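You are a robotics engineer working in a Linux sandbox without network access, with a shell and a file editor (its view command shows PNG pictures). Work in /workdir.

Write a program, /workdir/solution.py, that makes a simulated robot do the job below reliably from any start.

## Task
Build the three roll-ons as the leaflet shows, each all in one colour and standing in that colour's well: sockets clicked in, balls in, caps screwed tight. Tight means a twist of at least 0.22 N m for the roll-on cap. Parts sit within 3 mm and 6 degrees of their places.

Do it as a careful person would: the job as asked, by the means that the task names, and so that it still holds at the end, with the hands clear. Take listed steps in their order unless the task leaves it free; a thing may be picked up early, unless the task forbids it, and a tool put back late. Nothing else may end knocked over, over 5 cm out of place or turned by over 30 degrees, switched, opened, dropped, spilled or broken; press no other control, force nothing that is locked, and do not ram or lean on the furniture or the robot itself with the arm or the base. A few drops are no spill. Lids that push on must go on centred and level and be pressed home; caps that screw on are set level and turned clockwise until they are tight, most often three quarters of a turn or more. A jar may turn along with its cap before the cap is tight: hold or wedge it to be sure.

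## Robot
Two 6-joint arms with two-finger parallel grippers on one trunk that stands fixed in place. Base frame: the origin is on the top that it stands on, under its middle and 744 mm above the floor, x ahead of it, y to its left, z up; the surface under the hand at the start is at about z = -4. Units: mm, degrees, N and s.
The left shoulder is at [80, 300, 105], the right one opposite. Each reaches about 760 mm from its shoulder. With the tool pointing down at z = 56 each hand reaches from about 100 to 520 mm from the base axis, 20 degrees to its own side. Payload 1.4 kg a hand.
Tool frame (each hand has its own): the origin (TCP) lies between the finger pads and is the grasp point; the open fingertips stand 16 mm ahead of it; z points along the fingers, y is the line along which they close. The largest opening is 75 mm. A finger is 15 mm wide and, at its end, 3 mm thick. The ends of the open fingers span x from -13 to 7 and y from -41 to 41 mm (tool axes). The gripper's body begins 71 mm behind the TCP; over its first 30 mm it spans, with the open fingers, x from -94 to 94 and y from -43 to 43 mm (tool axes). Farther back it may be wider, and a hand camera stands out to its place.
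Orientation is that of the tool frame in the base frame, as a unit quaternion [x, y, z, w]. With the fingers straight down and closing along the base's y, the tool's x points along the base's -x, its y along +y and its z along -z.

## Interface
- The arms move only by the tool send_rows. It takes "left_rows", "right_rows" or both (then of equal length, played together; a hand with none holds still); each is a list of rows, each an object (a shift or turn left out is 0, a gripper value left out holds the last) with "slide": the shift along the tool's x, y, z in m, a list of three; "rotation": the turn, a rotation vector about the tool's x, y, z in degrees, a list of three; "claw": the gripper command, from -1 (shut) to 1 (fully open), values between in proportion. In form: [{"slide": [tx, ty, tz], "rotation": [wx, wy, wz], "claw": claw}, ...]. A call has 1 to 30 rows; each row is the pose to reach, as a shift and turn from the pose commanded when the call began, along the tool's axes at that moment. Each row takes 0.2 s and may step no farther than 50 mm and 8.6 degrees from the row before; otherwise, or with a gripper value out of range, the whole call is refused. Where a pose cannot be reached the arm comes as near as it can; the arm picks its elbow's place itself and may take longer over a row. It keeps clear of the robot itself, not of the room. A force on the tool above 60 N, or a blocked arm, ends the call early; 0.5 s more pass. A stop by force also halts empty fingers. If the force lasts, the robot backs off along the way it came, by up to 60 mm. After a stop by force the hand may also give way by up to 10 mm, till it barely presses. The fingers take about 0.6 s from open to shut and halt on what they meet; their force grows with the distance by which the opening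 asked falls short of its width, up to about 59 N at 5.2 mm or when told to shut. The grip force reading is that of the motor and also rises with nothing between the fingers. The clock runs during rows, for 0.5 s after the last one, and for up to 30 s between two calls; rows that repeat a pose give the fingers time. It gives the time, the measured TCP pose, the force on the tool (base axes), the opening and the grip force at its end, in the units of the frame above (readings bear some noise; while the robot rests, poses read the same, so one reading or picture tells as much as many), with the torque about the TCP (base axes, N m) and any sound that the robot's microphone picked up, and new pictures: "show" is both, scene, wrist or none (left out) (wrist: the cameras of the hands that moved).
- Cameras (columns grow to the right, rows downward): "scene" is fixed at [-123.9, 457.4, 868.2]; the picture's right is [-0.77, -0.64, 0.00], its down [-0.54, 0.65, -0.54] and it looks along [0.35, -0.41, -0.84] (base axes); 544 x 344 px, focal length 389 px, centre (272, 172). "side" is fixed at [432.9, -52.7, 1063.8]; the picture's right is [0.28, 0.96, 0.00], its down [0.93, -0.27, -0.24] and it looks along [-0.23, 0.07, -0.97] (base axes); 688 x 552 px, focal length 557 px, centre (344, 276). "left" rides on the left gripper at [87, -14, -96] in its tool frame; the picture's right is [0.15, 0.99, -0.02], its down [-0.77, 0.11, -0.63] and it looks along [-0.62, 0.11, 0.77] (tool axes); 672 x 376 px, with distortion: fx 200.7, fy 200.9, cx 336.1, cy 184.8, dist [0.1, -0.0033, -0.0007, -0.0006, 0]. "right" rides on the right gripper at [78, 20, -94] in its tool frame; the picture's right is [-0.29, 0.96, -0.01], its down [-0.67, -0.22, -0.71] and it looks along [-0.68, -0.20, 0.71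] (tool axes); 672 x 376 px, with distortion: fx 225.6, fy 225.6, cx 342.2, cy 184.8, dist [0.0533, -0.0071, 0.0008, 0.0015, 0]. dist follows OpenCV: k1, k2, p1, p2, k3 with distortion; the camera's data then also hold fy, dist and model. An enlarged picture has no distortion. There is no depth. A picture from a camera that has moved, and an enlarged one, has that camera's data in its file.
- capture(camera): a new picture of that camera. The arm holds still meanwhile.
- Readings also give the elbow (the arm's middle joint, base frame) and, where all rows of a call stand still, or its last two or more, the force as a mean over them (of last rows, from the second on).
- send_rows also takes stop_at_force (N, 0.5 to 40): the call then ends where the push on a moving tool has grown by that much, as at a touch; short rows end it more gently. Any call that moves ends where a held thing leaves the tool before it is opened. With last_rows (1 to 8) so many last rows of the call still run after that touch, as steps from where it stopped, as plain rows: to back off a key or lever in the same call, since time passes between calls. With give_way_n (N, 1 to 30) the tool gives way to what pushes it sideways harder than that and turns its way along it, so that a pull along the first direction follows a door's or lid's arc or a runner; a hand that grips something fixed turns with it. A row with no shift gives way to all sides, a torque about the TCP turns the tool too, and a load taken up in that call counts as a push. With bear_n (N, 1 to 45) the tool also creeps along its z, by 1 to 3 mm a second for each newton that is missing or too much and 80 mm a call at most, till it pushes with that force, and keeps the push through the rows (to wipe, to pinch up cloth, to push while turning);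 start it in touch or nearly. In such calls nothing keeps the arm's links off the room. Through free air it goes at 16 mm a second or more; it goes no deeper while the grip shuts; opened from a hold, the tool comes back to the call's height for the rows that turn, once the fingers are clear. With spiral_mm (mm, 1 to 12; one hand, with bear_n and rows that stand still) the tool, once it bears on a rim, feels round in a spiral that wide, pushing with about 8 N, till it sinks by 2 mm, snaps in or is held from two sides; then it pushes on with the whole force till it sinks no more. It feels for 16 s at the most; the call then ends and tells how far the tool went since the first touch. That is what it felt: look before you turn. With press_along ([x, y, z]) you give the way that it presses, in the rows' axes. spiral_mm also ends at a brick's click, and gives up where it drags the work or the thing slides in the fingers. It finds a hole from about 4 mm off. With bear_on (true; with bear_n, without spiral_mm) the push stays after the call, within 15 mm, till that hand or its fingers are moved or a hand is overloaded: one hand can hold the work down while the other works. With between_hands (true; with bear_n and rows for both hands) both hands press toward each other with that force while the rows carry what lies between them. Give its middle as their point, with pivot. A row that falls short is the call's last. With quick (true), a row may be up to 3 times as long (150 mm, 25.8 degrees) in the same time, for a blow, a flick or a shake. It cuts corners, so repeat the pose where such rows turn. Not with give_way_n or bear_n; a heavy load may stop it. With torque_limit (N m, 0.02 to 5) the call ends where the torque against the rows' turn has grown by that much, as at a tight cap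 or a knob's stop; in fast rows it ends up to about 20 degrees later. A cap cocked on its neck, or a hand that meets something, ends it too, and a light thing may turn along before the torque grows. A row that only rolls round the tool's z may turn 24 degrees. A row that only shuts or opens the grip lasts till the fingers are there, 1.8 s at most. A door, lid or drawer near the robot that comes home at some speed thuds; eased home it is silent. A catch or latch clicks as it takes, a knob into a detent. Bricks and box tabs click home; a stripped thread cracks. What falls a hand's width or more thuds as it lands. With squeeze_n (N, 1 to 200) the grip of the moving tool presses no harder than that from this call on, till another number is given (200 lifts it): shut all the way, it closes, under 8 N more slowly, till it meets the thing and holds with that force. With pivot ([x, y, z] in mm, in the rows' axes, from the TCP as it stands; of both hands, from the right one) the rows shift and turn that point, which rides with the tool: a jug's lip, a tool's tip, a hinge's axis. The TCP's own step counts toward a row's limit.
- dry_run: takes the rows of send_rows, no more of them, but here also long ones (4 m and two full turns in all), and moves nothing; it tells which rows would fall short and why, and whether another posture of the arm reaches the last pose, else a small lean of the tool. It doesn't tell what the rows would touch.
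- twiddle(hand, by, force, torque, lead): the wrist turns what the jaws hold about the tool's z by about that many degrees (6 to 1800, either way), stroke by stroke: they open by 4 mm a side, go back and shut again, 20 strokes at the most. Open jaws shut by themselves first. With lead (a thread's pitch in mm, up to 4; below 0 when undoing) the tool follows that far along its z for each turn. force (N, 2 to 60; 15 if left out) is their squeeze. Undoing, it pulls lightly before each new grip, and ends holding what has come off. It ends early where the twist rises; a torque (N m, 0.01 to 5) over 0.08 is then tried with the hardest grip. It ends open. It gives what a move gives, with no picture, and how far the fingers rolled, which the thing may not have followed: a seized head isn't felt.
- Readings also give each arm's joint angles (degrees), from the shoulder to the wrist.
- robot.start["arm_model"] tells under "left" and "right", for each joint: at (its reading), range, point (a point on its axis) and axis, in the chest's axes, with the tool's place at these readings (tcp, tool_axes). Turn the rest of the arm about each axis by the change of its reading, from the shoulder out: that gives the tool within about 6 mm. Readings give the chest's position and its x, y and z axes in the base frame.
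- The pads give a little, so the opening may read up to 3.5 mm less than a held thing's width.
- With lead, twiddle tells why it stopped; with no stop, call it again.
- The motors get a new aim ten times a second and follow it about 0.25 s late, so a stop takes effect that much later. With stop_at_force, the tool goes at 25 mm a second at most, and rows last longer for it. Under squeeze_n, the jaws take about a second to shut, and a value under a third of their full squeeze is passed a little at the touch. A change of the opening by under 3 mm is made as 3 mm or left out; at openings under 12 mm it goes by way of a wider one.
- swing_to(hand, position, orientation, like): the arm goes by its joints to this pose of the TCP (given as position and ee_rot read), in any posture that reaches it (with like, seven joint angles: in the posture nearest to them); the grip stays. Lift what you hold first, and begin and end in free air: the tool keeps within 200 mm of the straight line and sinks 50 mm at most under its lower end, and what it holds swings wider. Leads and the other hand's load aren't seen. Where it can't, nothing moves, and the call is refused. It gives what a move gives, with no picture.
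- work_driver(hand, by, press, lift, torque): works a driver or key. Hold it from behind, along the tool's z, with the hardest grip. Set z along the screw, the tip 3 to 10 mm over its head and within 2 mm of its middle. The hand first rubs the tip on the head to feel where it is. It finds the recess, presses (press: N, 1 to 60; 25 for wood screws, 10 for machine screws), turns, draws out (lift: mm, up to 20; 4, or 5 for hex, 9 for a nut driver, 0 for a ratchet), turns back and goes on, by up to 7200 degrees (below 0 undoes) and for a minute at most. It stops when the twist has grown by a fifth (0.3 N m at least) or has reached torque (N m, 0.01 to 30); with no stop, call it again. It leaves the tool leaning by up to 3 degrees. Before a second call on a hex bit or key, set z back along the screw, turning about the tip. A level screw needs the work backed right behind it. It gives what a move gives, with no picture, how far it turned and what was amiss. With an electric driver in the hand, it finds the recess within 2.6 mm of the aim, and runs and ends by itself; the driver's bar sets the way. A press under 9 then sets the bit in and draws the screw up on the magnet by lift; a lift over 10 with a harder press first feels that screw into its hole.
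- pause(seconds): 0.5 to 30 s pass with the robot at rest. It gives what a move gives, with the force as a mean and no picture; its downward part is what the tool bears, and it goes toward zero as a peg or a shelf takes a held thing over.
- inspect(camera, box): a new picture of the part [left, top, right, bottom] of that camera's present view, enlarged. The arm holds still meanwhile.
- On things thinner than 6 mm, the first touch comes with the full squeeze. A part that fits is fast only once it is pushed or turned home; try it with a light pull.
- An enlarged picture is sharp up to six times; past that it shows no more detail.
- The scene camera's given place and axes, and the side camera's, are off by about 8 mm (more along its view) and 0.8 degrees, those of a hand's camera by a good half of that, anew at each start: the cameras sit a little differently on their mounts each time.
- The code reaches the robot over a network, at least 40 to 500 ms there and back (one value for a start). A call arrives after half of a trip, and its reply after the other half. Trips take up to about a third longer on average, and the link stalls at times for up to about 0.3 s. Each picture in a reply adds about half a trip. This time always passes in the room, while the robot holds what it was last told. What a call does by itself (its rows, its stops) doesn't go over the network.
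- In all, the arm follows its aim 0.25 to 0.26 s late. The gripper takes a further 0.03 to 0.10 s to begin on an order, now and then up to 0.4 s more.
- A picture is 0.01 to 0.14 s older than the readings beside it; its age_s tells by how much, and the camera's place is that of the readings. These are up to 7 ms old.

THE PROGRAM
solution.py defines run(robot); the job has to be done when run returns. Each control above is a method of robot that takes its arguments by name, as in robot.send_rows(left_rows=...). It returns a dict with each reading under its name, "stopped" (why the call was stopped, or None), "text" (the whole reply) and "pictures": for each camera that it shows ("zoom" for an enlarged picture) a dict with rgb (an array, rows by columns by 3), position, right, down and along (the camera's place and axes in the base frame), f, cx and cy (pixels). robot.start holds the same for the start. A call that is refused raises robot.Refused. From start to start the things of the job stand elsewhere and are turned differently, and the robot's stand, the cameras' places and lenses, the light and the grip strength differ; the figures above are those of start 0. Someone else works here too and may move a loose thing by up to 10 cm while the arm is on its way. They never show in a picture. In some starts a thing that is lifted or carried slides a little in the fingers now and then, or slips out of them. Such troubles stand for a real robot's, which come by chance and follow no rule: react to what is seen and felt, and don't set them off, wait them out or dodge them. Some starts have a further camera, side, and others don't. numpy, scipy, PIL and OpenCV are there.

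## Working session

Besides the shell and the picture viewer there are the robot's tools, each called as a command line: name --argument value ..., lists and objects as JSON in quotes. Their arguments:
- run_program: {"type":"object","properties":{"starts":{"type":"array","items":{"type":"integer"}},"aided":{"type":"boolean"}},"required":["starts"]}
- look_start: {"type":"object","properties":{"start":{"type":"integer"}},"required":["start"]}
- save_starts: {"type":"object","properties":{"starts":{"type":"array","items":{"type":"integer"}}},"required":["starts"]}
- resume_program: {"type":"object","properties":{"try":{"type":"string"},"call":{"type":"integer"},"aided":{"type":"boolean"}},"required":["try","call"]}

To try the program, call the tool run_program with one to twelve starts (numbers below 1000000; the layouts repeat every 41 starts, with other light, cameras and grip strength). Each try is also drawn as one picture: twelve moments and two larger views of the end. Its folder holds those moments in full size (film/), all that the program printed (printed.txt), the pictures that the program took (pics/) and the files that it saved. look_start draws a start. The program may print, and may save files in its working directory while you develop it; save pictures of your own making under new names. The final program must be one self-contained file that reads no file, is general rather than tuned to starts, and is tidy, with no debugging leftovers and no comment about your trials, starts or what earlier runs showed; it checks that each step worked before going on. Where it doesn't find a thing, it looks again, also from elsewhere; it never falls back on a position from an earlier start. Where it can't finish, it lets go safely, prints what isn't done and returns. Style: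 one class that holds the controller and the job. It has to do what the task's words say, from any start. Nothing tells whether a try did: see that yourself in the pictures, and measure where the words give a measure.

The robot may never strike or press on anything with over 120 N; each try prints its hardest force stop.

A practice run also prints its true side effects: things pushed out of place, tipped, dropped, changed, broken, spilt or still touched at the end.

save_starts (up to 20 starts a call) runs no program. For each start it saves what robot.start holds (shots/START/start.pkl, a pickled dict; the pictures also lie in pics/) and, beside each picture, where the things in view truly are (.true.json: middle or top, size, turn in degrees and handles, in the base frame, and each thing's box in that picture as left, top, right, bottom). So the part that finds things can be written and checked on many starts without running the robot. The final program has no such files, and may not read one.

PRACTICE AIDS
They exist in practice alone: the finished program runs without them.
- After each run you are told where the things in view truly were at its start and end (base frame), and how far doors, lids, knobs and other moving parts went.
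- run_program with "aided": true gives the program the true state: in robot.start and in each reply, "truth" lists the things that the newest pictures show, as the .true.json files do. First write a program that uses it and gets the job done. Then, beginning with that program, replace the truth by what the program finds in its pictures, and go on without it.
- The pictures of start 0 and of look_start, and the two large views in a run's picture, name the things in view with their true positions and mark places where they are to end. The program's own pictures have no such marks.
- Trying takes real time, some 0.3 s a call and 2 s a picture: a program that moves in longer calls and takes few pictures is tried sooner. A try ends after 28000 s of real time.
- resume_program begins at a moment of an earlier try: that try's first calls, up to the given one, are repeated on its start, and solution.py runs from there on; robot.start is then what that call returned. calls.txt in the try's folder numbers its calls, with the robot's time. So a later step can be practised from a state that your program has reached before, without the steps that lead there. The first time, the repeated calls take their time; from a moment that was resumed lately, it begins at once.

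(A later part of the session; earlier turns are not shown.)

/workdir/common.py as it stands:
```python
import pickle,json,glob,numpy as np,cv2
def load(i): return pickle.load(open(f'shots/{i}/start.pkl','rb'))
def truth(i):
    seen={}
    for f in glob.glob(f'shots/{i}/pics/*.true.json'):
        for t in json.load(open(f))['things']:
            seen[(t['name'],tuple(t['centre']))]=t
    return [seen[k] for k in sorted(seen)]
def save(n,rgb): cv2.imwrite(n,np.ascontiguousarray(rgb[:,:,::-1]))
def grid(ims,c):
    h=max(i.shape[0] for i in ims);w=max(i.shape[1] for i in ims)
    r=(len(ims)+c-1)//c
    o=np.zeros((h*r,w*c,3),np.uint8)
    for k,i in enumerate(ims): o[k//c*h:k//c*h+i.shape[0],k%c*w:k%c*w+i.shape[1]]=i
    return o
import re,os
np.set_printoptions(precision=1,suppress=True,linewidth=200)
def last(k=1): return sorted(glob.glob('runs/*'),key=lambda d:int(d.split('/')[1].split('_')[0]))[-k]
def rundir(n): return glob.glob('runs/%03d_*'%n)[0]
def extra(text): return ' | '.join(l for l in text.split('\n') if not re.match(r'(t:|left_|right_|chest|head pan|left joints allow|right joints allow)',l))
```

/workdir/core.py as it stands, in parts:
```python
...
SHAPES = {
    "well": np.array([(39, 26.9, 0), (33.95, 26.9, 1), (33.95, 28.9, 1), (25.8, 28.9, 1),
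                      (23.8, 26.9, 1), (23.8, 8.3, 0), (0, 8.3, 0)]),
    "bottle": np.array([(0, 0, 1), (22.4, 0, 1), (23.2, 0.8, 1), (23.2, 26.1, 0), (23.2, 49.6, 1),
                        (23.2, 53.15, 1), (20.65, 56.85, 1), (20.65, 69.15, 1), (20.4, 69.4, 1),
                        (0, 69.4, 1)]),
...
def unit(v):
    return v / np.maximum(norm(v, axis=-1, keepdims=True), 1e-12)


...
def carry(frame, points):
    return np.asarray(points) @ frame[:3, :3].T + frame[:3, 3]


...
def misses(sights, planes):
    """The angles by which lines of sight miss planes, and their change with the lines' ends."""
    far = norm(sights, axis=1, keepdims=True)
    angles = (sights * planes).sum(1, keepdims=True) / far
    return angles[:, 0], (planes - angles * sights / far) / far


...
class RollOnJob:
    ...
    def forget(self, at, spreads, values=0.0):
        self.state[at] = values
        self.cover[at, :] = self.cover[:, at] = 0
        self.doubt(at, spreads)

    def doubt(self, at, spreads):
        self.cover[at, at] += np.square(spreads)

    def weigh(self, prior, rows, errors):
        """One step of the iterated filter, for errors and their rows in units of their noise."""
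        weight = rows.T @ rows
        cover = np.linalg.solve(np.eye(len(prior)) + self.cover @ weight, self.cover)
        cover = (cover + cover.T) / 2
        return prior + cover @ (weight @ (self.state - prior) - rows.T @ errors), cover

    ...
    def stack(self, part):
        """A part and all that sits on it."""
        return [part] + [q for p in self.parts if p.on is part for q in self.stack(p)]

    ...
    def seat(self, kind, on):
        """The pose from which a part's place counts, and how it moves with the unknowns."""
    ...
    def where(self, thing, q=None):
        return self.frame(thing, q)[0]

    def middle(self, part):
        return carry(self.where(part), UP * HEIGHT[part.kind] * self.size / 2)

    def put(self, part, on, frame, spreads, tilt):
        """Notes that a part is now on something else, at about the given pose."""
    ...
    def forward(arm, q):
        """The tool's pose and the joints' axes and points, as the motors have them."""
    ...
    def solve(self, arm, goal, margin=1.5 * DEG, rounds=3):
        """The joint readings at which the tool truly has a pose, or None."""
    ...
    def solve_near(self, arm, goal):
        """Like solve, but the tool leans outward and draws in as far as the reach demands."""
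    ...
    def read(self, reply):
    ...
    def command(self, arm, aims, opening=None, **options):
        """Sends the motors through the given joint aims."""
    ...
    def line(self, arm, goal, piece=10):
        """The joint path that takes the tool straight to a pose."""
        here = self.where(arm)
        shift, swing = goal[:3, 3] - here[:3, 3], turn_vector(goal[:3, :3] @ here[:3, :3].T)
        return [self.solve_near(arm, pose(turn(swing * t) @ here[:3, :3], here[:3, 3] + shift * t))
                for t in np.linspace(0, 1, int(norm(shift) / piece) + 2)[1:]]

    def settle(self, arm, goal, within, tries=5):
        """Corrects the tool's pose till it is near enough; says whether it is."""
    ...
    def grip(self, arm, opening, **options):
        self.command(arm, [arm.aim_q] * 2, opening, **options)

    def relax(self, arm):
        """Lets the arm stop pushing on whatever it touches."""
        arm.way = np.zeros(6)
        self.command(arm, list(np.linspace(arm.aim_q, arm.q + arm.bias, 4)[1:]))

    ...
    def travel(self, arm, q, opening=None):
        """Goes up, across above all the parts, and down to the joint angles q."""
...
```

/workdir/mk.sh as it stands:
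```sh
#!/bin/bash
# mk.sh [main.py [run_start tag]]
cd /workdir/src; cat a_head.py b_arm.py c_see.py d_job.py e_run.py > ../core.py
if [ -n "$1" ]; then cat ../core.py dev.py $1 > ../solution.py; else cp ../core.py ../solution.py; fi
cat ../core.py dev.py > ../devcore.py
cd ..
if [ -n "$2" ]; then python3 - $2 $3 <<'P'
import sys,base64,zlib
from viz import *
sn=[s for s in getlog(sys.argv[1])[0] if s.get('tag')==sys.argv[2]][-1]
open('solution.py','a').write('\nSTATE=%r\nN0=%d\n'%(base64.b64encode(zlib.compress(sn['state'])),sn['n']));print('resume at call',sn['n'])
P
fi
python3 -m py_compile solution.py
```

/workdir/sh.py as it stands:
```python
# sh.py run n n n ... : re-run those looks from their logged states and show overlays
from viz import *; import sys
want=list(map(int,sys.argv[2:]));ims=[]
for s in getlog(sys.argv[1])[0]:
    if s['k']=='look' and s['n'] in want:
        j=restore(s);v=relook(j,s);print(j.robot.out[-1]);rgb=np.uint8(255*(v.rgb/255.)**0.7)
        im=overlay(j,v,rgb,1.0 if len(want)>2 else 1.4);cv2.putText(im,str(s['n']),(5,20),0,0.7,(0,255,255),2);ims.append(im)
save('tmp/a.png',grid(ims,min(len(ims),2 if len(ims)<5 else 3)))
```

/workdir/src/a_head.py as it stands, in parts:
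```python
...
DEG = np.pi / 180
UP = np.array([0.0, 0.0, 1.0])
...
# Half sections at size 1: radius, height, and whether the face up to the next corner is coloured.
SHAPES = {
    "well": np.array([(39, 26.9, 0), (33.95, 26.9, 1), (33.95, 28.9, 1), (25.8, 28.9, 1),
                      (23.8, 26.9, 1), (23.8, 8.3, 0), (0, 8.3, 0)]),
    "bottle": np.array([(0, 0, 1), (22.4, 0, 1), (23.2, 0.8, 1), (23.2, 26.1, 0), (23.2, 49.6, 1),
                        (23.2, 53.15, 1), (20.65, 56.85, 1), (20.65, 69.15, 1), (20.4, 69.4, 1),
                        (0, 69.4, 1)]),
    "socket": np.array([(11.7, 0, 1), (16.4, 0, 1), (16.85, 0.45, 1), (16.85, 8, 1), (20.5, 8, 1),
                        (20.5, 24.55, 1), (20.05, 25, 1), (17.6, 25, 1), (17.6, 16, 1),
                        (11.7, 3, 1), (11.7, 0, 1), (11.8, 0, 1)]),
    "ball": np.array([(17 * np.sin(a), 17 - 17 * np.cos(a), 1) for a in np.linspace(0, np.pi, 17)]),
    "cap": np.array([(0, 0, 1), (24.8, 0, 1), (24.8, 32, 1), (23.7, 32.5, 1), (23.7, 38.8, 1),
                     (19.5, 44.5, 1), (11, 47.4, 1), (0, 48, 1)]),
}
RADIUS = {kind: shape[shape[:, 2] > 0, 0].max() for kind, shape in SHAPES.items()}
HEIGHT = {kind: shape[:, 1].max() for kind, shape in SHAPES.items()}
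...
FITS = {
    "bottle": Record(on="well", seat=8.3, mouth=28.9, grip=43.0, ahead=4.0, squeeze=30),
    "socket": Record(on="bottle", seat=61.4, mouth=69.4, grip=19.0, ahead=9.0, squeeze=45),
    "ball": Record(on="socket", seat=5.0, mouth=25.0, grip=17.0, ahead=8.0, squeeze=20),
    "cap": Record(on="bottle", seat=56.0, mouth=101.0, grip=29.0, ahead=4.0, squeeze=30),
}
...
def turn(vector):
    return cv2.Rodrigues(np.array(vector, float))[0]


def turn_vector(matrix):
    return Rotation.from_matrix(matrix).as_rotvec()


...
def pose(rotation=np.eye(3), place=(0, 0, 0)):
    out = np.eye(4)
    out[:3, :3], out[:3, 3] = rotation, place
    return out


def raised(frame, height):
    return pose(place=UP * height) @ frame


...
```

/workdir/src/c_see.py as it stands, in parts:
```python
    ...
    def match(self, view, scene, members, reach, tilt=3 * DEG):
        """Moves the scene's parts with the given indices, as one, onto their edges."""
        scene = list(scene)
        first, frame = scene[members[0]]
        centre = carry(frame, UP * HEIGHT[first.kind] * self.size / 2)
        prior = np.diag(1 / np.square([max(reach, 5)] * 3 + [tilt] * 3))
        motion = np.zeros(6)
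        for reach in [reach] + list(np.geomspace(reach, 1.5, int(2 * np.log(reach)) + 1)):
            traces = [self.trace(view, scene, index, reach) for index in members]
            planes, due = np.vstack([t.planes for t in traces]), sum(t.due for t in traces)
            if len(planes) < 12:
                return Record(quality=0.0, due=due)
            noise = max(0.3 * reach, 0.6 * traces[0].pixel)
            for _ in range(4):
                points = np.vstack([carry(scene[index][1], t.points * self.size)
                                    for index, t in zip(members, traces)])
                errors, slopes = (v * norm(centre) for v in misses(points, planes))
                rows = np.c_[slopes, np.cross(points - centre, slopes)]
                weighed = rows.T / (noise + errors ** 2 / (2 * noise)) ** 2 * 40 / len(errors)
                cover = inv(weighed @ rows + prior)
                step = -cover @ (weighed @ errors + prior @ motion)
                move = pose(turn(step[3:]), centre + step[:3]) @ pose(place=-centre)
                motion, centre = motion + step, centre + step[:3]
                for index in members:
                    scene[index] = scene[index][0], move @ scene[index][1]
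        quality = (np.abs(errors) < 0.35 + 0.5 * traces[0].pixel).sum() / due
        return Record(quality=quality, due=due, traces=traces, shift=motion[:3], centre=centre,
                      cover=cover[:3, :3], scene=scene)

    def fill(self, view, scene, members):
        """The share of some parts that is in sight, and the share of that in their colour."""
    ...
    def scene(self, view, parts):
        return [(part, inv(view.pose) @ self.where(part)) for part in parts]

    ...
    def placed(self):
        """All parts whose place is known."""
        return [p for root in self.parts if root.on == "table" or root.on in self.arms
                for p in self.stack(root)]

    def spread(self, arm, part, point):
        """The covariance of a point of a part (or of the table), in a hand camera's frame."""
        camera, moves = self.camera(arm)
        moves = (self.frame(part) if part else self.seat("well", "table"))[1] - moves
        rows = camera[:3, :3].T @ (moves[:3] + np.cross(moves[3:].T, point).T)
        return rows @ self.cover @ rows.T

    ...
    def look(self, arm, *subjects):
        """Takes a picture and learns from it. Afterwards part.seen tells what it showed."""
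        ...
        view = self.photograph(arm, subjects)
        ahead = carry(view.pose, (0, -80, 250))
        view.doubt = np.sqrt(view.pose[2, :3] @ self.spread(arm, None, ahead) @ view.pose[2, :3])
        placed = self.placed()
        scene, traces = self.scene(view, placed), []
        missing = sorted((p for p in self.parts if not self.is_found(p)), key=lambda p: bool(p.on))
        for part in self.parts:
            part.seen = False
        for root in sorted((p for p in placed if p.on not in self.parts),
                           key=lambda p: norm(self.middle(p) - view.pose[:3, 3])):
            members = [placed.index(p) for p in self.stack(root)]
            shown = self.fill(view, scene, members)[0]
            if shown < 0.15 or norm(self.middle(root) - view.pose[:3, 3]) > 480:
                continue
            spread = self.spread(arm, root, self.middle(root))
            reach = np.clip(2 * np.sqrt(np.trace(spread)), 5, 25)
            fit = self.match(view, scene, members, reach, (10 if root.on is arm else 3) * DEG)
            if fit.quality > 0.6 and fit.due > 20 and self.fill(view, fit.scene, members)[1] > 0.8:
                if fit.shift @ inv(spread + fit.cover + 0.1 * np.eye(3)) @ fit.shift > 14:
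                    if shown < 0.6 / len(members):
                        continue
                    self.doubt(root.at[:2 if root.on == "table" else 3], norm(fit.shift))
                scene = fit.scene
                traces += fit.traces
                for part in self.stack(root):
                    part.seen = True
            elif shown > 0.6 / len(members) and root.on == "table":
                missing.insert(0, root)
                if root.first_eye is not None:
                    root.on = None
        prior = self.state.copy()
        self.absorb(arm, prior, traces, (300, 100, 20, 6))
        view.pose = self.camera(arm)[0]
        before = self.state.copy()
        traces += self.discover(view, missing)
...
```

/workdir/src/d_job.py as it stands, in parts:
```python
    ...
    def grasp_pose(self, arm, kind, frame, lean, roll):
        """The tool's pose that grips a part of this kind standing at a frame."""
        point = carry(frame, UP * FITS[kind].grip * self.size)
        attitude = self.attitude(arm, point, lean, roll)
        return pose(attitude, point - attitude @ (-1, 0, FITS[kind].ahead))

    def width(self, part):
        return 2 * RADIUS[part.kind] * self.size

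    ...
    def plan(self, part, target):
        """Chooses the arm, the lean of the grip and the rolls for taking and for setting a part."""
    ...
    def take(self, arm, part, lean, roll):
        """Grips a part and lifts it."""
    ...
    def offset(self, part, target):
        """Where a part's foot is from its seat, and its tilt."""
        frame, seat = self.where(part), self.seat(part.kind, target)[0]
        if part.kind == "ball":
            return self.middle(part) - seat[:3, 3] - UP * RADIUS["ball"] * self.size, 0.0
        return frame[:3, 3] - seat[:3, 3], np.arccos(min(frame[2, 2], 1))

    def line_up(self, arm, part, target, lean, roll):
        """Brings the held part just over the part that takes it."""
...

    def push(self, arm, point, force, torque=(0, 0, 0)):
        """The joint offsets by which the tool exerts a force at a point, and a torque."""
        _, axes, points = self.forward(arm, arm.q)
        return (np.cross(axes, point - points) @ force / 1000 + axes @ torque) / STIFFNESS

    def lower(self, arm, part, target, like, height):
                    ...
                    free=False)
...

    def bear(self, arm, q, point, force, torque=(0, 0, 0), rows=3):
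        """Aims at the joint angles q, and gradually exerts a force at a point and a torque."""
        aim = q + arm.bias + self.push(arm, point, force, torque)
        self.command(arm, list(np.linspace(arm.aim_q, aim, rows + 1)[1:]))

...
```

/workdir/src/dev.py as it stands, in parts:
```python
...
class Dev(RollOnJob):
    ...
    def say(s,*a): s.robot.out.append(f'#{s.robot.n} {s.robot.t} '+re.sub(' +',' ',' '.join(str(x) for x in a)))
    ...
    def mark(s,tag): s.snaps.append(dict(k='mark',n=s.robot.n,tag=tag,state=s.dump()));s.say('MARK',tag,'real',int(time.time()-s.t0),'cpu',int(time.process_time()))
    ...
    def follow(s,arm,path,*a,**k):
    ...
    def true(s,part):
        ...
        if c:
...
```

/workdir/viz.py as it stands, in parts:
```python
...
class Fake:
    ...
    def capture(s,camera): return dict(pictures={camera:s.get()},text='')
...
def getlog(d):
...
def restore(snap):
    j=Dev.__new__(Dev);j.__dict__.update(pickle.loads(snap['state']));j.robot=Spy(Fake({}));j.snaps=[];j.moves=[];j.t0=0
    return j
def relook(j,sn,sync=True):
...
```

View /workdir/tmp/a.png

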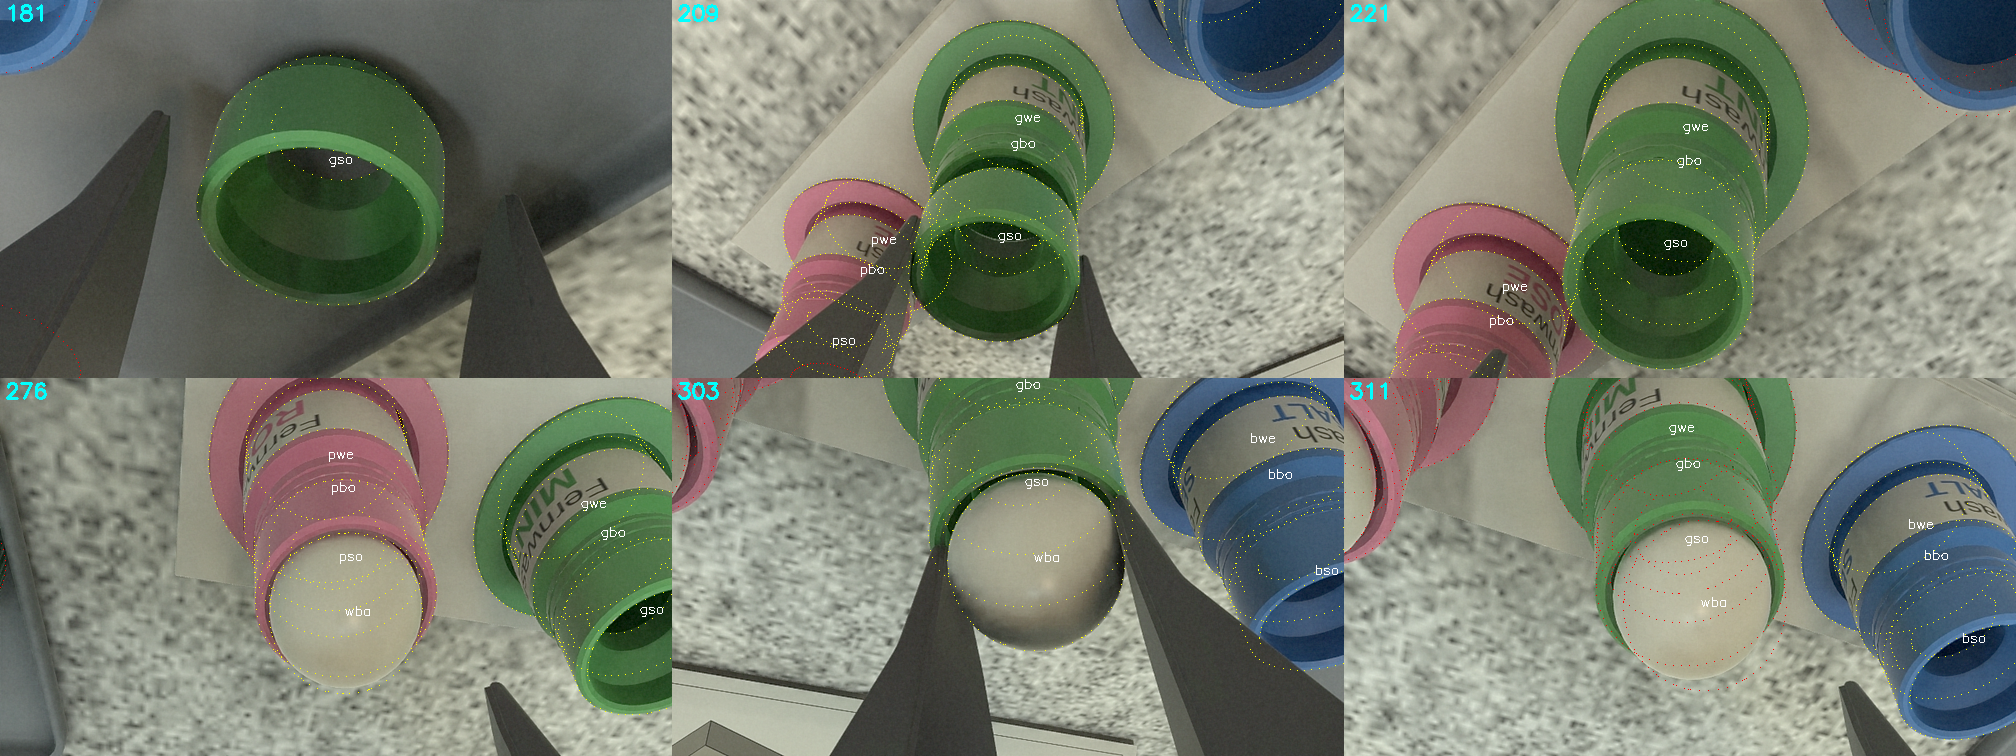

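```bash
cd /workdir && python3 - <<'E'
p='src/c_see.py';s=open(p).read()
a=s.index("        for root in sorted((p for p in placed if p.on not in self.parts),");b=s.index("            shown = self.fill(view, scene, members)[0]\n            if shown < 0.15")
s=s[:a]+'''        for members in sorted(self.groups(placed), key=lambda g: norm(scene[g[0]][1][:3, 3])):
            root = placed[members[0]]
'''+s[b:]
s=s.replace('''                for part in self.stack(root):
                    part.seen = True
            elif''','''                for index in members:
                    placed[index].seen = True
            elif''')
s=s.replace('''    def spread(self, arm, part, point):''','''    def groups(self, placed):
        """The indices of the placed parts, in lists of those that are known to move as one."""
        groups = []
        for index, part in enumerate(placed):
            if part.on not in self.parts or self.cover[part.at[:3], part.at[:3]].sum() > 2:
                groups.append([])
            groups[-1].append(index)
        return groups

    def spread(self, arm, part, point):''')
open(p,'w').write(s)
p='src/a_head.py';s=open(p).read()
s=s.replace('''np.array([(11.7, 0, 1), (16.4, 0, 1), (16.85, 0.45, 1), (16.85, 8, 1), (20.5, 8, 1),
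                        (20.5, 24.55, 1), (20.05, 25, 1), (17.6, 25, 1), (17.6, 16, 1),
                        (11.7, 3, 1), (11.7, 0, 1), (11.8, 0, 1)]),''','''np.array([(11.7, 0, 1), (16.4, 0, 1), (16.85, 0.45, 1), (16.85, 8, 1), (20.5, 8, 1),
                        (20.5, 24.55, 1), (20.05, 25, 1), (17.6, 25, 1), (17.6, 17.5, 1),
                        (11.7, 11, 1), (11.7, 0, 1), (11.8, 0, 1)]),''')
s=s.replace('seat=5.0, mouth=25.0, grip=17.0, ahead=8.0','seat=11.2, mouth=25.0, grip=17.0, ahead=10.0')
open(p,'w').write(s)
E
cat > src/m4.py <<'E'
def fetch(s,part,target):
    for k in range(3):
        try:
            p=s.plan(part,target);a=p.arm
            s.take(a,part,*p.take);s.say('w',a.opening,'%.1f'%s.width(part),s.true(part));break
        except RuntimeError as e: s.say('ERR',e)
    for k in range(3):
        try: like=s.line_up(a,part,target,*p.set_down);s.say(s.true(part));break
        except RuntimeError as e: s.say('ERR',e)
    return a,like,p
def main(s):
    balls=[p for p in s.parts if p.kind=='ball']
    for b in balls: s.put(b,b.on,s.seat('ball',b.on)[0],(1,1,3),0)
    a=s.arms[1];b=balls[0]
    g=s.grasp_pose(a,'ball',s.where(b),5*DEG,0);g=raised(g,22)
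    s.travel(a,s.solve_near(a,raised(g,15)),12);s.look(a,b);s.offset(b,b.on)
    g=raised(s.grasp_pose(a,'ball',s.where(b),5*DEG,0),22)
    s.settle(a,raised(g,3),0.7);q=s.solve(a,g)
    for f in (8,16,24,32,40,46):
        s.bear(a,q,s.middle(b),-UP*f);s.say('f',f,(s.where(a)-g)[:3,3],a.force)
        if 'snap' in s.heard: break
    s.relax(a);s.follow(a,s.line(a,raised(g,20)));s.look(a,b);s.offset(b,b.on);s.say(s.true(b))
    part,target=s.part('cap','blue'),s.part('bottle','blue')
    a,like,p=fetch(s,part,target);s.mark('c_over')
    for h in (20,10,5,0):
        s.lower(a,part,target,like,h)
    s.look(a,part,target);s.offset(part,target);s.say(s.true(part),s.true(target));s.mark('c_down')
E
./mk.sh m4.py 013_5 b_blue
```

```text
resume at call 342
```

resume_program --try "013_start5" --call 342 --aided true

```text
start 5: the program ran to its end; ended at 699 s after 65 calls; force stops 0; side effects: rollons cap blue is still touched; picture: runs/014_start5/film.png
truly, at the start (base frame, mm): marble holder middle [341.0, -21.0, 13.0], turned 95.0 degrees; roll-on bottle middle [363.0, 214.0, 38.0], turned -3.0 degrees; roller ball middle [312.0, -259.0, 20.0], turned 29.0 degrees; roll-on bottle middle [449.0, -322.0, 38.0], turned -147.0 degrees; roller ball middle [327.0, -335.0, 20.0], turned -22.0 degrees; roll-on bottle middle [449.0, -381.0, 38.0], turned -178.0 degrees; roller ball middle [342.0, -411.0, 20.0], turned -71.0 degrees; ball socket middle [276.0, 207.0, 15.0], turned -83.0 degrees; roll-on cap middle [353.0, 364.0, 27.0], turned 103.0 degrees; ball socket middle [227.0, 366.0, 15.0], turned 126.0 degrees; roll-on cap middle [416.0, -220.0, 27.0], turned 14.0 degrees; ball socket middle [230.0, 300.0, 15.0], turned -88.0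 degrees; roll-on cap middle [360.0, 291.0, 27.0], turned -96.0 degrees; parts tray middle [384.0, -324.0, 6.0], turned -79.0 degrees; parts tray middle [307.0, 293.0, 6.0], turned -83.0 degrees; roll-on set leaflet middle [641.0, -36.0, 131.0], turned -85.0 degrees
truly, at the end (base frame, mm): marble holder middle [341.0, -22.0, 13.0], turned 95.0 degrees; roll-on bottle middle [349.0, -103.0, 42.0], turned -13.0 degrees; roller ball middle [349.0, -103.0, 90.0], turned 56.0 degrees; roll-on bottle middle [342.0, -22.0, 42.0], turned -180.0 degrees; roller ball middle [341.0, -23.0, 96.0], turned 30.0 degrees; roll-on bottle middle [334.0, 58.0, 42.0], turned -108.0 degrees; roller ball middle [336.0, 59.0, 94.0], turned 2.0 degrees; ball socket middle [349.0, -103.0, 81.0], turned -114.0 degrees; roll-on cap middle [353.0, 364.0, 27.0], turned 103.0 degrees; ball socket middle [342.0, -22.0, 81.0], turned 39.0 degrees; roll-on cap middle [416.0, -220.0, 27.0], turned 14.0 degrees; ball socket middle [335.0, 59.0, 82.0], turned -122.0 degrees; roll-on cap middle [336.0, 59.0, 96.0], turned -15.0 degrees; parts tray middle [384.0, -324.0, 6.0], turned -79.0 degrees; parts tray middle [307.0, 293.0, 6.0], turned -83.0 degrees; roll-on set leaflet middle [641.0, -36.0, 131.0], turned -85.0 degrees
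```

```bash
cd /workdir && cat runs/014*/out.txt | cut -d'|' -f1 | cut -c1-150
```

```text
#345 602.7 look r f783 pwe gwe pbo gbo pso gso wba 
#345 602.7  off wba [ 0.3 0.7 -0.8] tilt 0.0
#347 606.7 f 8 [-0.1 0.3 -3.4] [-0.6 -0.2 7. ]
#348 608.2 f 16 [ 0.2 -0.1 -6.4] [0.2 0.2 9.6]
#349 609.8 f 24 [ 1.4 0.4 -10.6] [-1.4 0.4 16.9]
#350 611.2 f 32 [ 1.6 0. -11.3] [-0.4 0.3 24.9]
#351 612.8 f 40 [ 0.7 -0.1 -15.9] [-2.4 1.4 30.9]
#352 614.3 f 46 [ 0.9 0. -16.2] [-2.4 -0.6 36.2]
#355 617.5 look r f798 pwe gwe pbo gbo pso gso wba 
#355 617.5  off wba [ 0.2 0.7 -1. ] tilt 0.0
#355 617.5 ('wba', [349.0, -103.0, 90.0], 55.0, 11)
#355 617.5 plan bca left 63.6 [ 0. -75.] [ 0. 45.]
#359 630.3 look l f217 pca bca 
#362 634.2 look l f739 bca 
#366 640.0 look l f725 bca 
#366 640.0 w 48.7 49.4 ('bca', [361.0, 290.0, 49.0], -96.0, 0)
#368 646.1 look l f473 gwe bwe gbo bbo gso bso bca UNSEEN wba 
#368 646.1  off bca [ 0.9 1.8 62.1] tilt 4.6 F [-1.9 1.1 -1.5] w 48.7
#375 655.0 look l f493 gwe bwe gbo bbo gso bso wba bca UNSEEN wba 
#375 655.0  off bca [ 0.7 -0. 48.6] tilt 2.4 F [ 0.1 0.6 -2.4] w 48.7
#382 663.8 look l f495 gwe bwe gbo bbo gso bso wba bca UNSEEN wba 
#382 663.8  off bca [-0.7 -0.5 49.1] tilt 1.8 F [ 0.8 -1.1 -0.5] w 48.7
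#389 672.6 look l f490 gwe bwe gbo bbo gso bso wba bca UNSEEN wba 
#389 672.6  off bca [ 0.7 -0.7 48.8] tilt 1.9 F [ 1.7 -1. 0.1] w 48.7
#396 681.2 look l f490 gwe bwe gbo bbo gso bso wba bca UNSEEN wba 
#396 681.2  off bca [ 0. -0.1 49.4] tilt 1.9 F [ 1.8 -1.2 -0.2] w 48.7
#402 690.0 ('bca', [336.0, 59.0, 136.0], -15.0, 2)
#402 690.0 MARK c_over real 102 cpu 6
#403 693.0  off bca [-0. -0.1 21.9] tilt 0.1 F [-0.7 0.2 1.3] w 48.7
#404 694.9  off bca [-0.5 0.1 11. ] tilt 0.1 F [ 3.5 -2. 1.5] w 48.7
#405 696.5  off bca [ 0.5 -0.5 9.9] tilt 0.3 F [ 3.5 -2. 4. ] w 48.7
#406 698.4  off bca [-0.1 -0. 8.9] tilt 0.5 F [ 1.8 -0.8 7.7] w 48.7
#407 698.4 look l f556 gwe bwe gbo bbo gso bso wba bca 
#407 698.4  off bca [0.9 0.7 9.5] tilt 0.4 F [ 1.8 -0.8 7.7] w 48.7
#407 698.4 ('bca', [336.0, 59.0, 96.0], -15.0, 2) ('bbo', [334.0, 58.0, 42.0], -108.0, 2)
#407 698.4 MARK c_down real 123 cpu 6
#407 698.4 MARK end real 123 cpu 6
```

```bash
cd /workdir && python3 sh.py 014_5 355 362 366 368 396 407 >/dev/null
```

```text
(no output)
```

View /workdir/tmp/a.png

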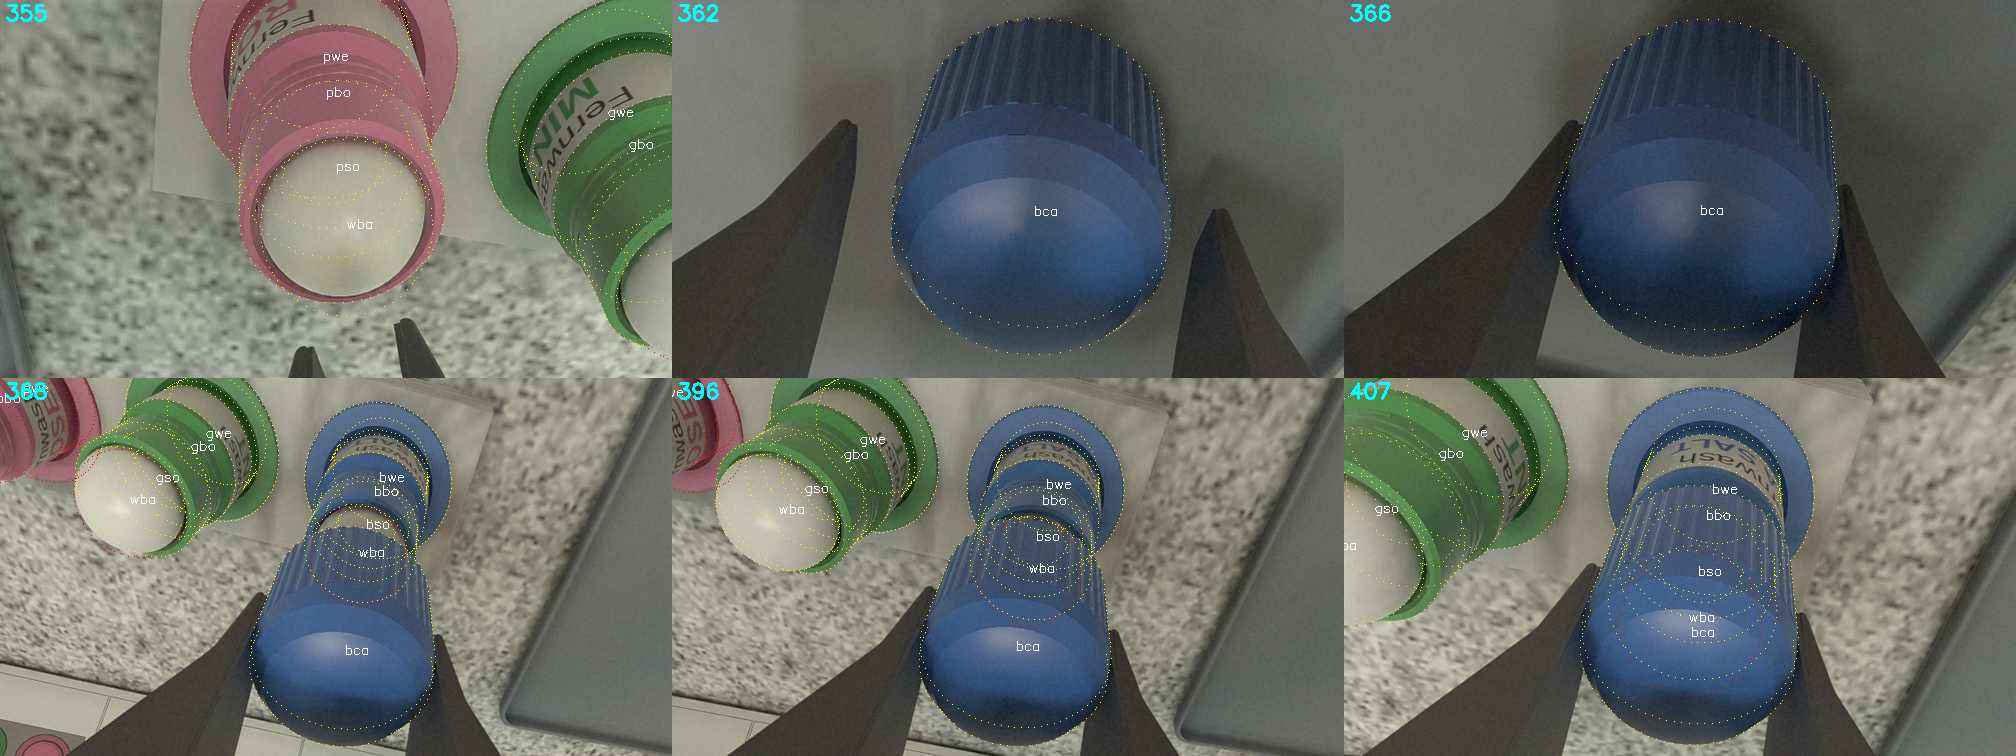

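```bash
cd /workdir && cat >> viz.py <<'E'
def key(p): return (getattr(p.on,'name',None) or getattr(p.on,'number',p.on),p.lie.tobytes())
def replay(j,snaps,each=None):
    """replays looks in order, copying grasp/release events from the log"""
    prev=None
    for sn in snaps:
        if sn['k']!='look': continue
        d=pickle.loads(sn['state']);now={p.number:key(p) for p in d['parts']}
        for a,b in zip(j.arms,d['arms']): a.q,a.play,a.opening=b.q,b.play,b.opening
        for p,o in zip(j.parts,d['parts']):
            on=now[p.number][0]
            if prev and prev[p.number]!=now[p.number] and on not in('table',None):
                p.on=[x for x in j.arms+j.parts if getattr(x,'name',None)==on or getattr(x,'number',None)==on][0];p.lie=o.lie;p.first_eye=None
                j.forget(p.at,np.sqrt(abs(d['cover'][p.at,p.at])),d['state'][p.at])
            elif p.on in j.arms: j.doubt(p.at,(1,0.1,1,0.5*DEG,2*DEG,0.5*DEG))
        prev=now;v=relook(j,sn,False)
        if each: each(j,v,sn)
E
cat > ba1.py <<'E'
from viz import *; import sys,devcore as C
class BA(Dev):
    def absorb(s,arm,prior,traces,widths):
        cover=s.cover;traces=[t for t in traces if len(t.points)]
        for t in traces:
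            if hasattr(t,'W'): continue
            sh=SHAPES[t.part.kind][:,:2];rz=np.c_[norm(t.points[:,:2],axis=1),t.points[:,2]];e=np.diff(sh,axis=0)
            u=np.clip(((rz[:,None]-sh[:-1])*e).sum(2)/(e*e).sum(1),0,1);k=norm(sh[:-1]+u[...,None]*e-rz[:,None],axis=2).argmin(1);n=np.arange(len(k));u=u[n,k]
            t.W=np.zeros((len(k),len(sh)));t.W[n,k]=1-u;t.W[n,k+1]+=u;t.rad=unit(t.points*(1,1,0))
        for width in widths if traces else ():
            camera,cm=s.camera(arm);R=[];E=[]
            for t in traces:
                frame,moves=s.frame(t.part);ar,az=s.prof[t.part.kind]
                own=t.points+t.rad*(t.W@s.state[ar])[:,None]+UP*(t.W@s.state[az])[:,None]
                points=carry(frame,own*s.size);errors,slopes=misses(points-camera[:3,3],t.planes@camera[:3,:3].T)
                rows=np.c_[slopes,np.cross(points,slopes)]@(moves-cm);ls=slopes@frame[:3,:3]
                rows[:,s.size_at]+=(own*ls).sum(1);rows[:,ar]+=t.W*(ls*t.rad).sum(1)[:,None]*s.size;rows[:,az]+=t.W*ls[:,2:]*s.size
                noise=(0.07+0.25*t.pixel)/t.far*(2 if t.part.kind=='ball' else 1)
                w=min(1,25/len(errors))**.5/noise/(1+(errors/noise/width)**2);R.append(rows*w[:,None]);E.append(errors*w)
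            s.state,cover=s.weigh(prior,np.vstack(R),np.concatenate(E))
        return cover
def grow(j,sp):
    n=len(j.state);j.state=np.r_[j.state,np.zeros(len(sp))];c=np.diag(np.r_[np.zeros(n),np.square(sp)]);c[:n,:n]=j.cover;j.cover=c;return n+np.arange(len(sp))
post=None
for chain in sys.argv[1:]:
    snaps=[]
    for r in chain.split(','):
        new=[s for s in getlog(r)[0] if s['k']=='look'];snaps=[s for s in snaps if s['n']<new[0]['n']]+new
    if chain.startswith('012'): snaps=[s for s in snaps if s['n']<275 or 356<s['n']<400]
    j=restore(snaps[0]);j.__class__=BA;n0=len(j.state)
    j.prof={k:(grow(j,0.4*(sh[:,0]>0)*(k!='ball')),grow(j,0.6*(sh[:,1]>0)*(k!='ball'))) for k,sh in SHAPES.items()}
    if post: j.state[n0:],j.cover[n0:,n0:]=post
    if chain.endswith('_5'): j.forget([j.size_at],[1e-4],1.0)
    replay(j,snaps);post=j.state[n0:],j.cover[n0:,n0:];print(chain,j.size,j.table)
sd=np.sqrt(abs(np.diag(j.cover)))
for k,(ar,az) in j.prof.items():
    if k!='ball': print(k,' '.join('(%.2f%+.2f~%d,%.2f%+.2f~%d)'%(c[0],j.state[a],sd[a]*100,c[1],j.state[b],sd[b]*100) for c,a,b in zip(SHAPES[k],ar,az)))
E
./mk.sh m4.py; time python3 ba1.py 012_5,013_5,014_5 010_8
```

```text
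012_5,013_5,014_5 1.0000092604875273 -0.2421446683216475Traceback (most recent call last):
  File "/workdir/ba1.py", line 34, in <module>
    replay(j,snaps);post=j.state[n0:],j.cover[n0:,n0:];print(chain,j.size,j.table)
    ~~~~~~^^^^^^^^^
  File "/workdir/viz.py", line 49, in replay
    prev=now;v=relook(j,sn,False)
               ~~~~~~^^^^^^^^^^^^
  File "/workdir/viz.py", line 33, in relook
    v=j.look(arm,*[p for p in j.parts if p.number in sn['sub']]);j.robot.truth=sn['truth'];v.rgb=j.robot.r.get()['rgb'];j.snaps=[]
  File "/workdir/devcore.py", line 1215, in look
    v=super().look(arm,*sub)
  File "/workdir/devcore.py", line 944, in look
    self.find_wall(arm, view)
    ~~~~~~~~~~~~~~^^^^^^^^^^^
  File "/workdir/devcore.py", line 883, in find_wall
    arm.speckles.append((arm.q, self.rays(view, border[::6])))
    ^^^^^^^^^^^^
AttributeError: 'types.SimpleNamespace' object has no attribute 'speckles'

real	0m27.729s
user	0m43.050s
sys	0m0.172s
```

```bash
cd /workdir && sed -i 's/j.snaps=\[\];j.moves=\[\];j.t0=0/j.snaps=[];j.moves=[];j.t0=0\n    for a in j.arms: vars(a).setdefault("speckles",[])/' viz.py; export OMP_NUM_THREADS=1; time python3 ba1.py 012_5,013_5,014_5 010_8
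```

```text
012_5,013_5,014_5 1.00000918491672 -0.22989620350514461
010_8 1.0035236330112411 -4.064760006484583
well (39.00+0.00~40,26.90-0.00~60) (33.95-0.17~3,26.90+0.41~17) (33.95-0.14~3,28.90+0.16~17) (25.80-0.25~31,28.90+0.82~29) (23.80+0.11~4,26.90+0.87~18) (23.80+0.02~5,8.30+0.19~18) (0.00+0.00~0,8.30+0.00~60)
bottle (0.00+0.00~0,0.00+0.00~0) (22.40+0.12~20,0.00+0.00~0) (23.20+0.02~3,0.80-0.48~16) (23.20+0.37~3,26.10-0.14~14) (23.20+0.32~2,49.60-0.13~14) (23.20+0.06~3,53.15-0.43~16) (20.65+0.38~6,56.85+0.05~44) (20.65+0.03~2,69.15-0.25~15) (20.40+1.36~16,69.40-1.62~19) (0.00+0.00~0,69.40+0.00~60)
socket (11.70+0.21~6,0.00+0.00~0) (16.40-0.28~15,0.00+0.00~0) (16.85-0.01~8,0.45+0.24~18) (16.85+0.03~39,8.00-0.00~59) (20.50-0.20~3,8.00+0.20~13) (20.50+0.10~2,24.55+0.36~12) (20.05+0.43~17,25.00+0.10~18) (17.60+0.02~9,25.00+0.77~21) (17.60+0.00~40,17.50+0.00~60) (11.70+0.40~11,11.00+0.26~40) (11.70+0.00~40,0.00+0.00~0) (11.80+0.00~40,0.00+0.00~0)
cap (0.00+0.00~0,0.00+0.00~0) (24.80+0.14~3,0.00+0.00~0) (24.80-0.05~3,32.00-0.26~17) (23.70+0.39~19,32.50+0.00~59) (23.70-0.08~4,38.80-0.17~10) (19.50-0.04~12,44.50-0.09~13) (11.00+0.04~39,47.40+0.21~23) (0.00+0.00~0,48.00-0.00~60)
real	0m34.021s
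user	0m33.778s
sys	0m0.252s
```

```bash
cd /workdir && python3 - <<'E'
p='src/a_head.py';s=open(p).read()
a=s.index('SHAPES = {');b=s.index('RADIUS = ')
s=s[:a]+'''SHAPES = {
    "well": np.array([(39, 27.2, 0), (33.8, 27.2, 1), (33.8, 29, 1), (25.3, 29, 1), (23.85, 27.5, 1),
                      (23.85, 8.4, 0), (0, 8.4, 0)]),
    "bottle": np.array([(0, 0, 1), (22.6, 0, 1), (23.2, 0.5, 1), (23.5, 26, 0), (23.5, 49.5, 1),
                        (23.25, 52.8, 1), (20.8, 56.9, 1), (20.7, 69, 1), (20.4, 69.4, 1),
                        (0, 69.4, 1)]),
    "socket": np.array([(11.9, 0, 1), (16.2, 0, 1), (16.85, 0.65, 1), (16.85, 8.2, 1),
                        (20.35, 8.2, 1), (20.55, 24.8, 1), (20.1, 25.3, 1), (17.6, 25.3, 1),
                        (17.6, 17.5, 1), (11.9, 11, 1), (11.9, 0, 1), (12, 0, 1)]),
    "ball": np.array([(17 * np.sin(a), 17 - 17 * np.cos(a), 1) for a in np.linspace(0, np.pi, 17)]),
    "cap": np.array([(0, 0, 1), (24.9, 0, 1), (24.8, 31.8, 1), (23.8, 32.4, 1), (23.65, 38.7, 1),
                     (19.5, 44.4, 1), (11, 47.5, 1), (0, 48, 1)]),
}
'''+s[b:]
s=s.replace('seat=8.3, mouth=28.9','seat=8.8, mouth=29.0').replace('seat=61.4, mouth=69.4','seat=61.3, mouth=69.4').replace('seat=11.2, mouth=25.0','seat=5.0, mouth=25.0').replace('seat=56.0, mouth=101.0','seat=56.0, mouth=87.0')
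open(p,'w').write(s)
p='src/d_job.py';s=open(p).read()
s=s.replace('''def push(self, arm, point, force, torque=(0, 0, 0)):''','''def push(self, arm, q, point, force, torque=(0, 0, 0)):''').replace('''        _, axes, points = self.forward(arm, arm.q)
        return (np.cross(axes, point - points) @ force''','''        read, axes, points = self.forward(arm, q)
        error = self.where(arm, q) @ inv(read)
        axes, points = axes @ error[:3, :3].T, carry(error, points)
        return (np.cross(axes, point - points) @ force''').replace("self.push(arm, point, force, torque)","self.push(arm, q, point, force, torque)")
s=s.replace('''        read, axes, points = self.forward(arm, q)
        error = self.where(arm, q) @ inv(read)
        axes, points = axes @ error[:3, :3].T, carry(error, points)
''','''        tool, axes, points = self.forward(arm, q + self.state[arm.joints_at[0]])
        error = self.where(arm, q) @ inv(tool)
        axes, points = axes @ error[:3, :3].T, carry(error, points)
''')
open(p,'w').write(s)
E
cat > src/m5.py <<'E'
def about(frame,centre,ang):
    return pose(turn(UP*ang),centre)@pose(place=-centre)@frame
def tr(s,cap,bot):
    s.robot.capture(camera='left');c,b=s.true(cap),s.true(bot)
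    return 'cap',c[1],c[2],c[3],'bot',b[2],b[3],'rel %d'%((c[2]-b[2])%360)
def stroke(s,a,cap,bot,total,force,piece=24):
    T=s.where(a);c=s.middle(cap);th=0
    q=s.solve(a,T);s.bear(a,q,c,force)
    while th<total:
        aims=[]
        for k in range(1,5):
            qn=s.solve(a,about(T,c,-(th+piece*k/4)*DEG));a.way=np.clip(a.way+(qn-q)/(0.05*DEG),-1,1);q=qn
            aims.append(q+a.bias+a.way*a.drag+s.push(a,q,c,force))
        s.command(a,aims+aims[-1:]*2);th+=piece
        now=s.where(a);got=-turn_vector(now[:3,:3]@T[:3,:3].T)[2]/DEG
        tz=a.torque[2]+np.cross(now[:3,3]-c,a.force)[2]/1000
        s.say(th,'lag %.1f'%(th-got),'j6 %.2f'%((a.q-q)[5]/DEG),'Tz %.2f'%tz,'F',a.force,*tr(s,cap,bot))
    s.relax(a);return T,c
def main(s):
    a=s.arms[0];cap,bot=s.part('cap','blue'),s.part('bottle','blue')
    s.grip(a,0,squeeze_n=50)
    for force in ((0,0,-10),(0,0,-15),(0,0,-15),(0,0,-30)):
        T,c=stroke(s,a,cap,bot,144,np.array(force,float))
        s.grip(a,s.width(cap)+10);dz=s.where(a)[2,3]-T[2,3];T=raised(T,dz)
        s.follow(a,[s.solve(a,about(T,c,-t*DEG)) for t in np.linspace(144,0,13)]);s.settle(a,T,1,2)
        s.grip(a,0);s.say('regrip',a.opening,'dz %.1f'%dz);s.mark('st')
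E
./mk.sh m5.py 014_5 c_down
```

```text
resume at call 407
```

resume_program --try "014_start5" --call 407 --aided true

```text
start 5: the program ran to its end; ended at 832 s after 77 calls; force stops 0; side effects: rollons cap blue is still touched; picture: runs/015_start5/film.png
truly, at the start (base frame, mm): marble holder middle [341.0, -21.0, 13.0], turned 95.0 degrees; roll-on bottle middle [363.0, 214.0, 38.0], turned -3.0 degrees; roller ball middle [312.0, -259.0, 20.0], turned 29.0 degrees; roll-on bottle middle [449.0, -322.0, 38.0], turned -147.0 degrees; roller ball middle [327.0, -335.0, 20.0], turned -22.0 degrees; roll-on bottle middle [449.0, -381.0, 38.0], turned -178.0 degrees; roller ball middle [342.0, -411.0, 20.0], turned -71.0 degrees; ball socket middle [276.0, 207.0, 15.0], turned -83.0 degrees; roll-on cap middle [353.0, 364.0, 27.0], turned 103.0 degrees; ball socket middle [227.0, 366.0, 15.0], turned 126.0 degrees; roll-on cap middle [416.0, -220.0, 27.0], turned 14.0 degrees; ball socket middle [230.0, 300.0, 15.0], turned -88.0 degrees; roll-on cap middle [360.0, 291.0, 27.0], turned -96.0 degrees; parts tray middle [384.0, -324.0, 6.0], turned -79.0 degrees; parts tray middle [307.0, 293.0, 6.0], turned -83.0 degrees; roll-on set leaflet middle [641.0, -36.0, 131.0], turned -85.0 degrees
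truly, at the end (base frame, mm): marble holder middle [341.0, -22.0, 13.0], turned 95.0 degrees; roll-on bottle middle [349.0, -103.0, 42.0], turned -13.0 degrees; roller ball middle [349.0, -103.0, 90.0], turned 55.0 degrees; roll-on bottle middle [342.0, -22.0, 42.0], turned -180.0 degrees; roller ball middle [341.0, -22.0, 96.0], turned 30.0 degrees; roll-on bottle middle [334.0, 58.0, 42.0], turned 90.0 degrees; ball socket middle [349.0, -103.0, 81.0], turned -114.0 degrees; roll-on cap middle [353.0, 364.0, 27.0], turned 103.0 degrees; ball socket middle [342.0, -22.0, 81.0], turned 39.0 degrees; roll-on cap middle [416.0, -220.0, 27.0], turned 14.0 degrees; roll-on cap middle [334.0, 57.0, 89.0], turned -20.0 degrees; parts tray middle [384.0, -324.0, 6.0], turned -79.0 degrees; parts tray middle [307.0, 293.0, 6.0], turned -83.0 degrees; roll-on set leaflet middle [641.0, -36.0, 131.0], turned -85.0 degrees
```

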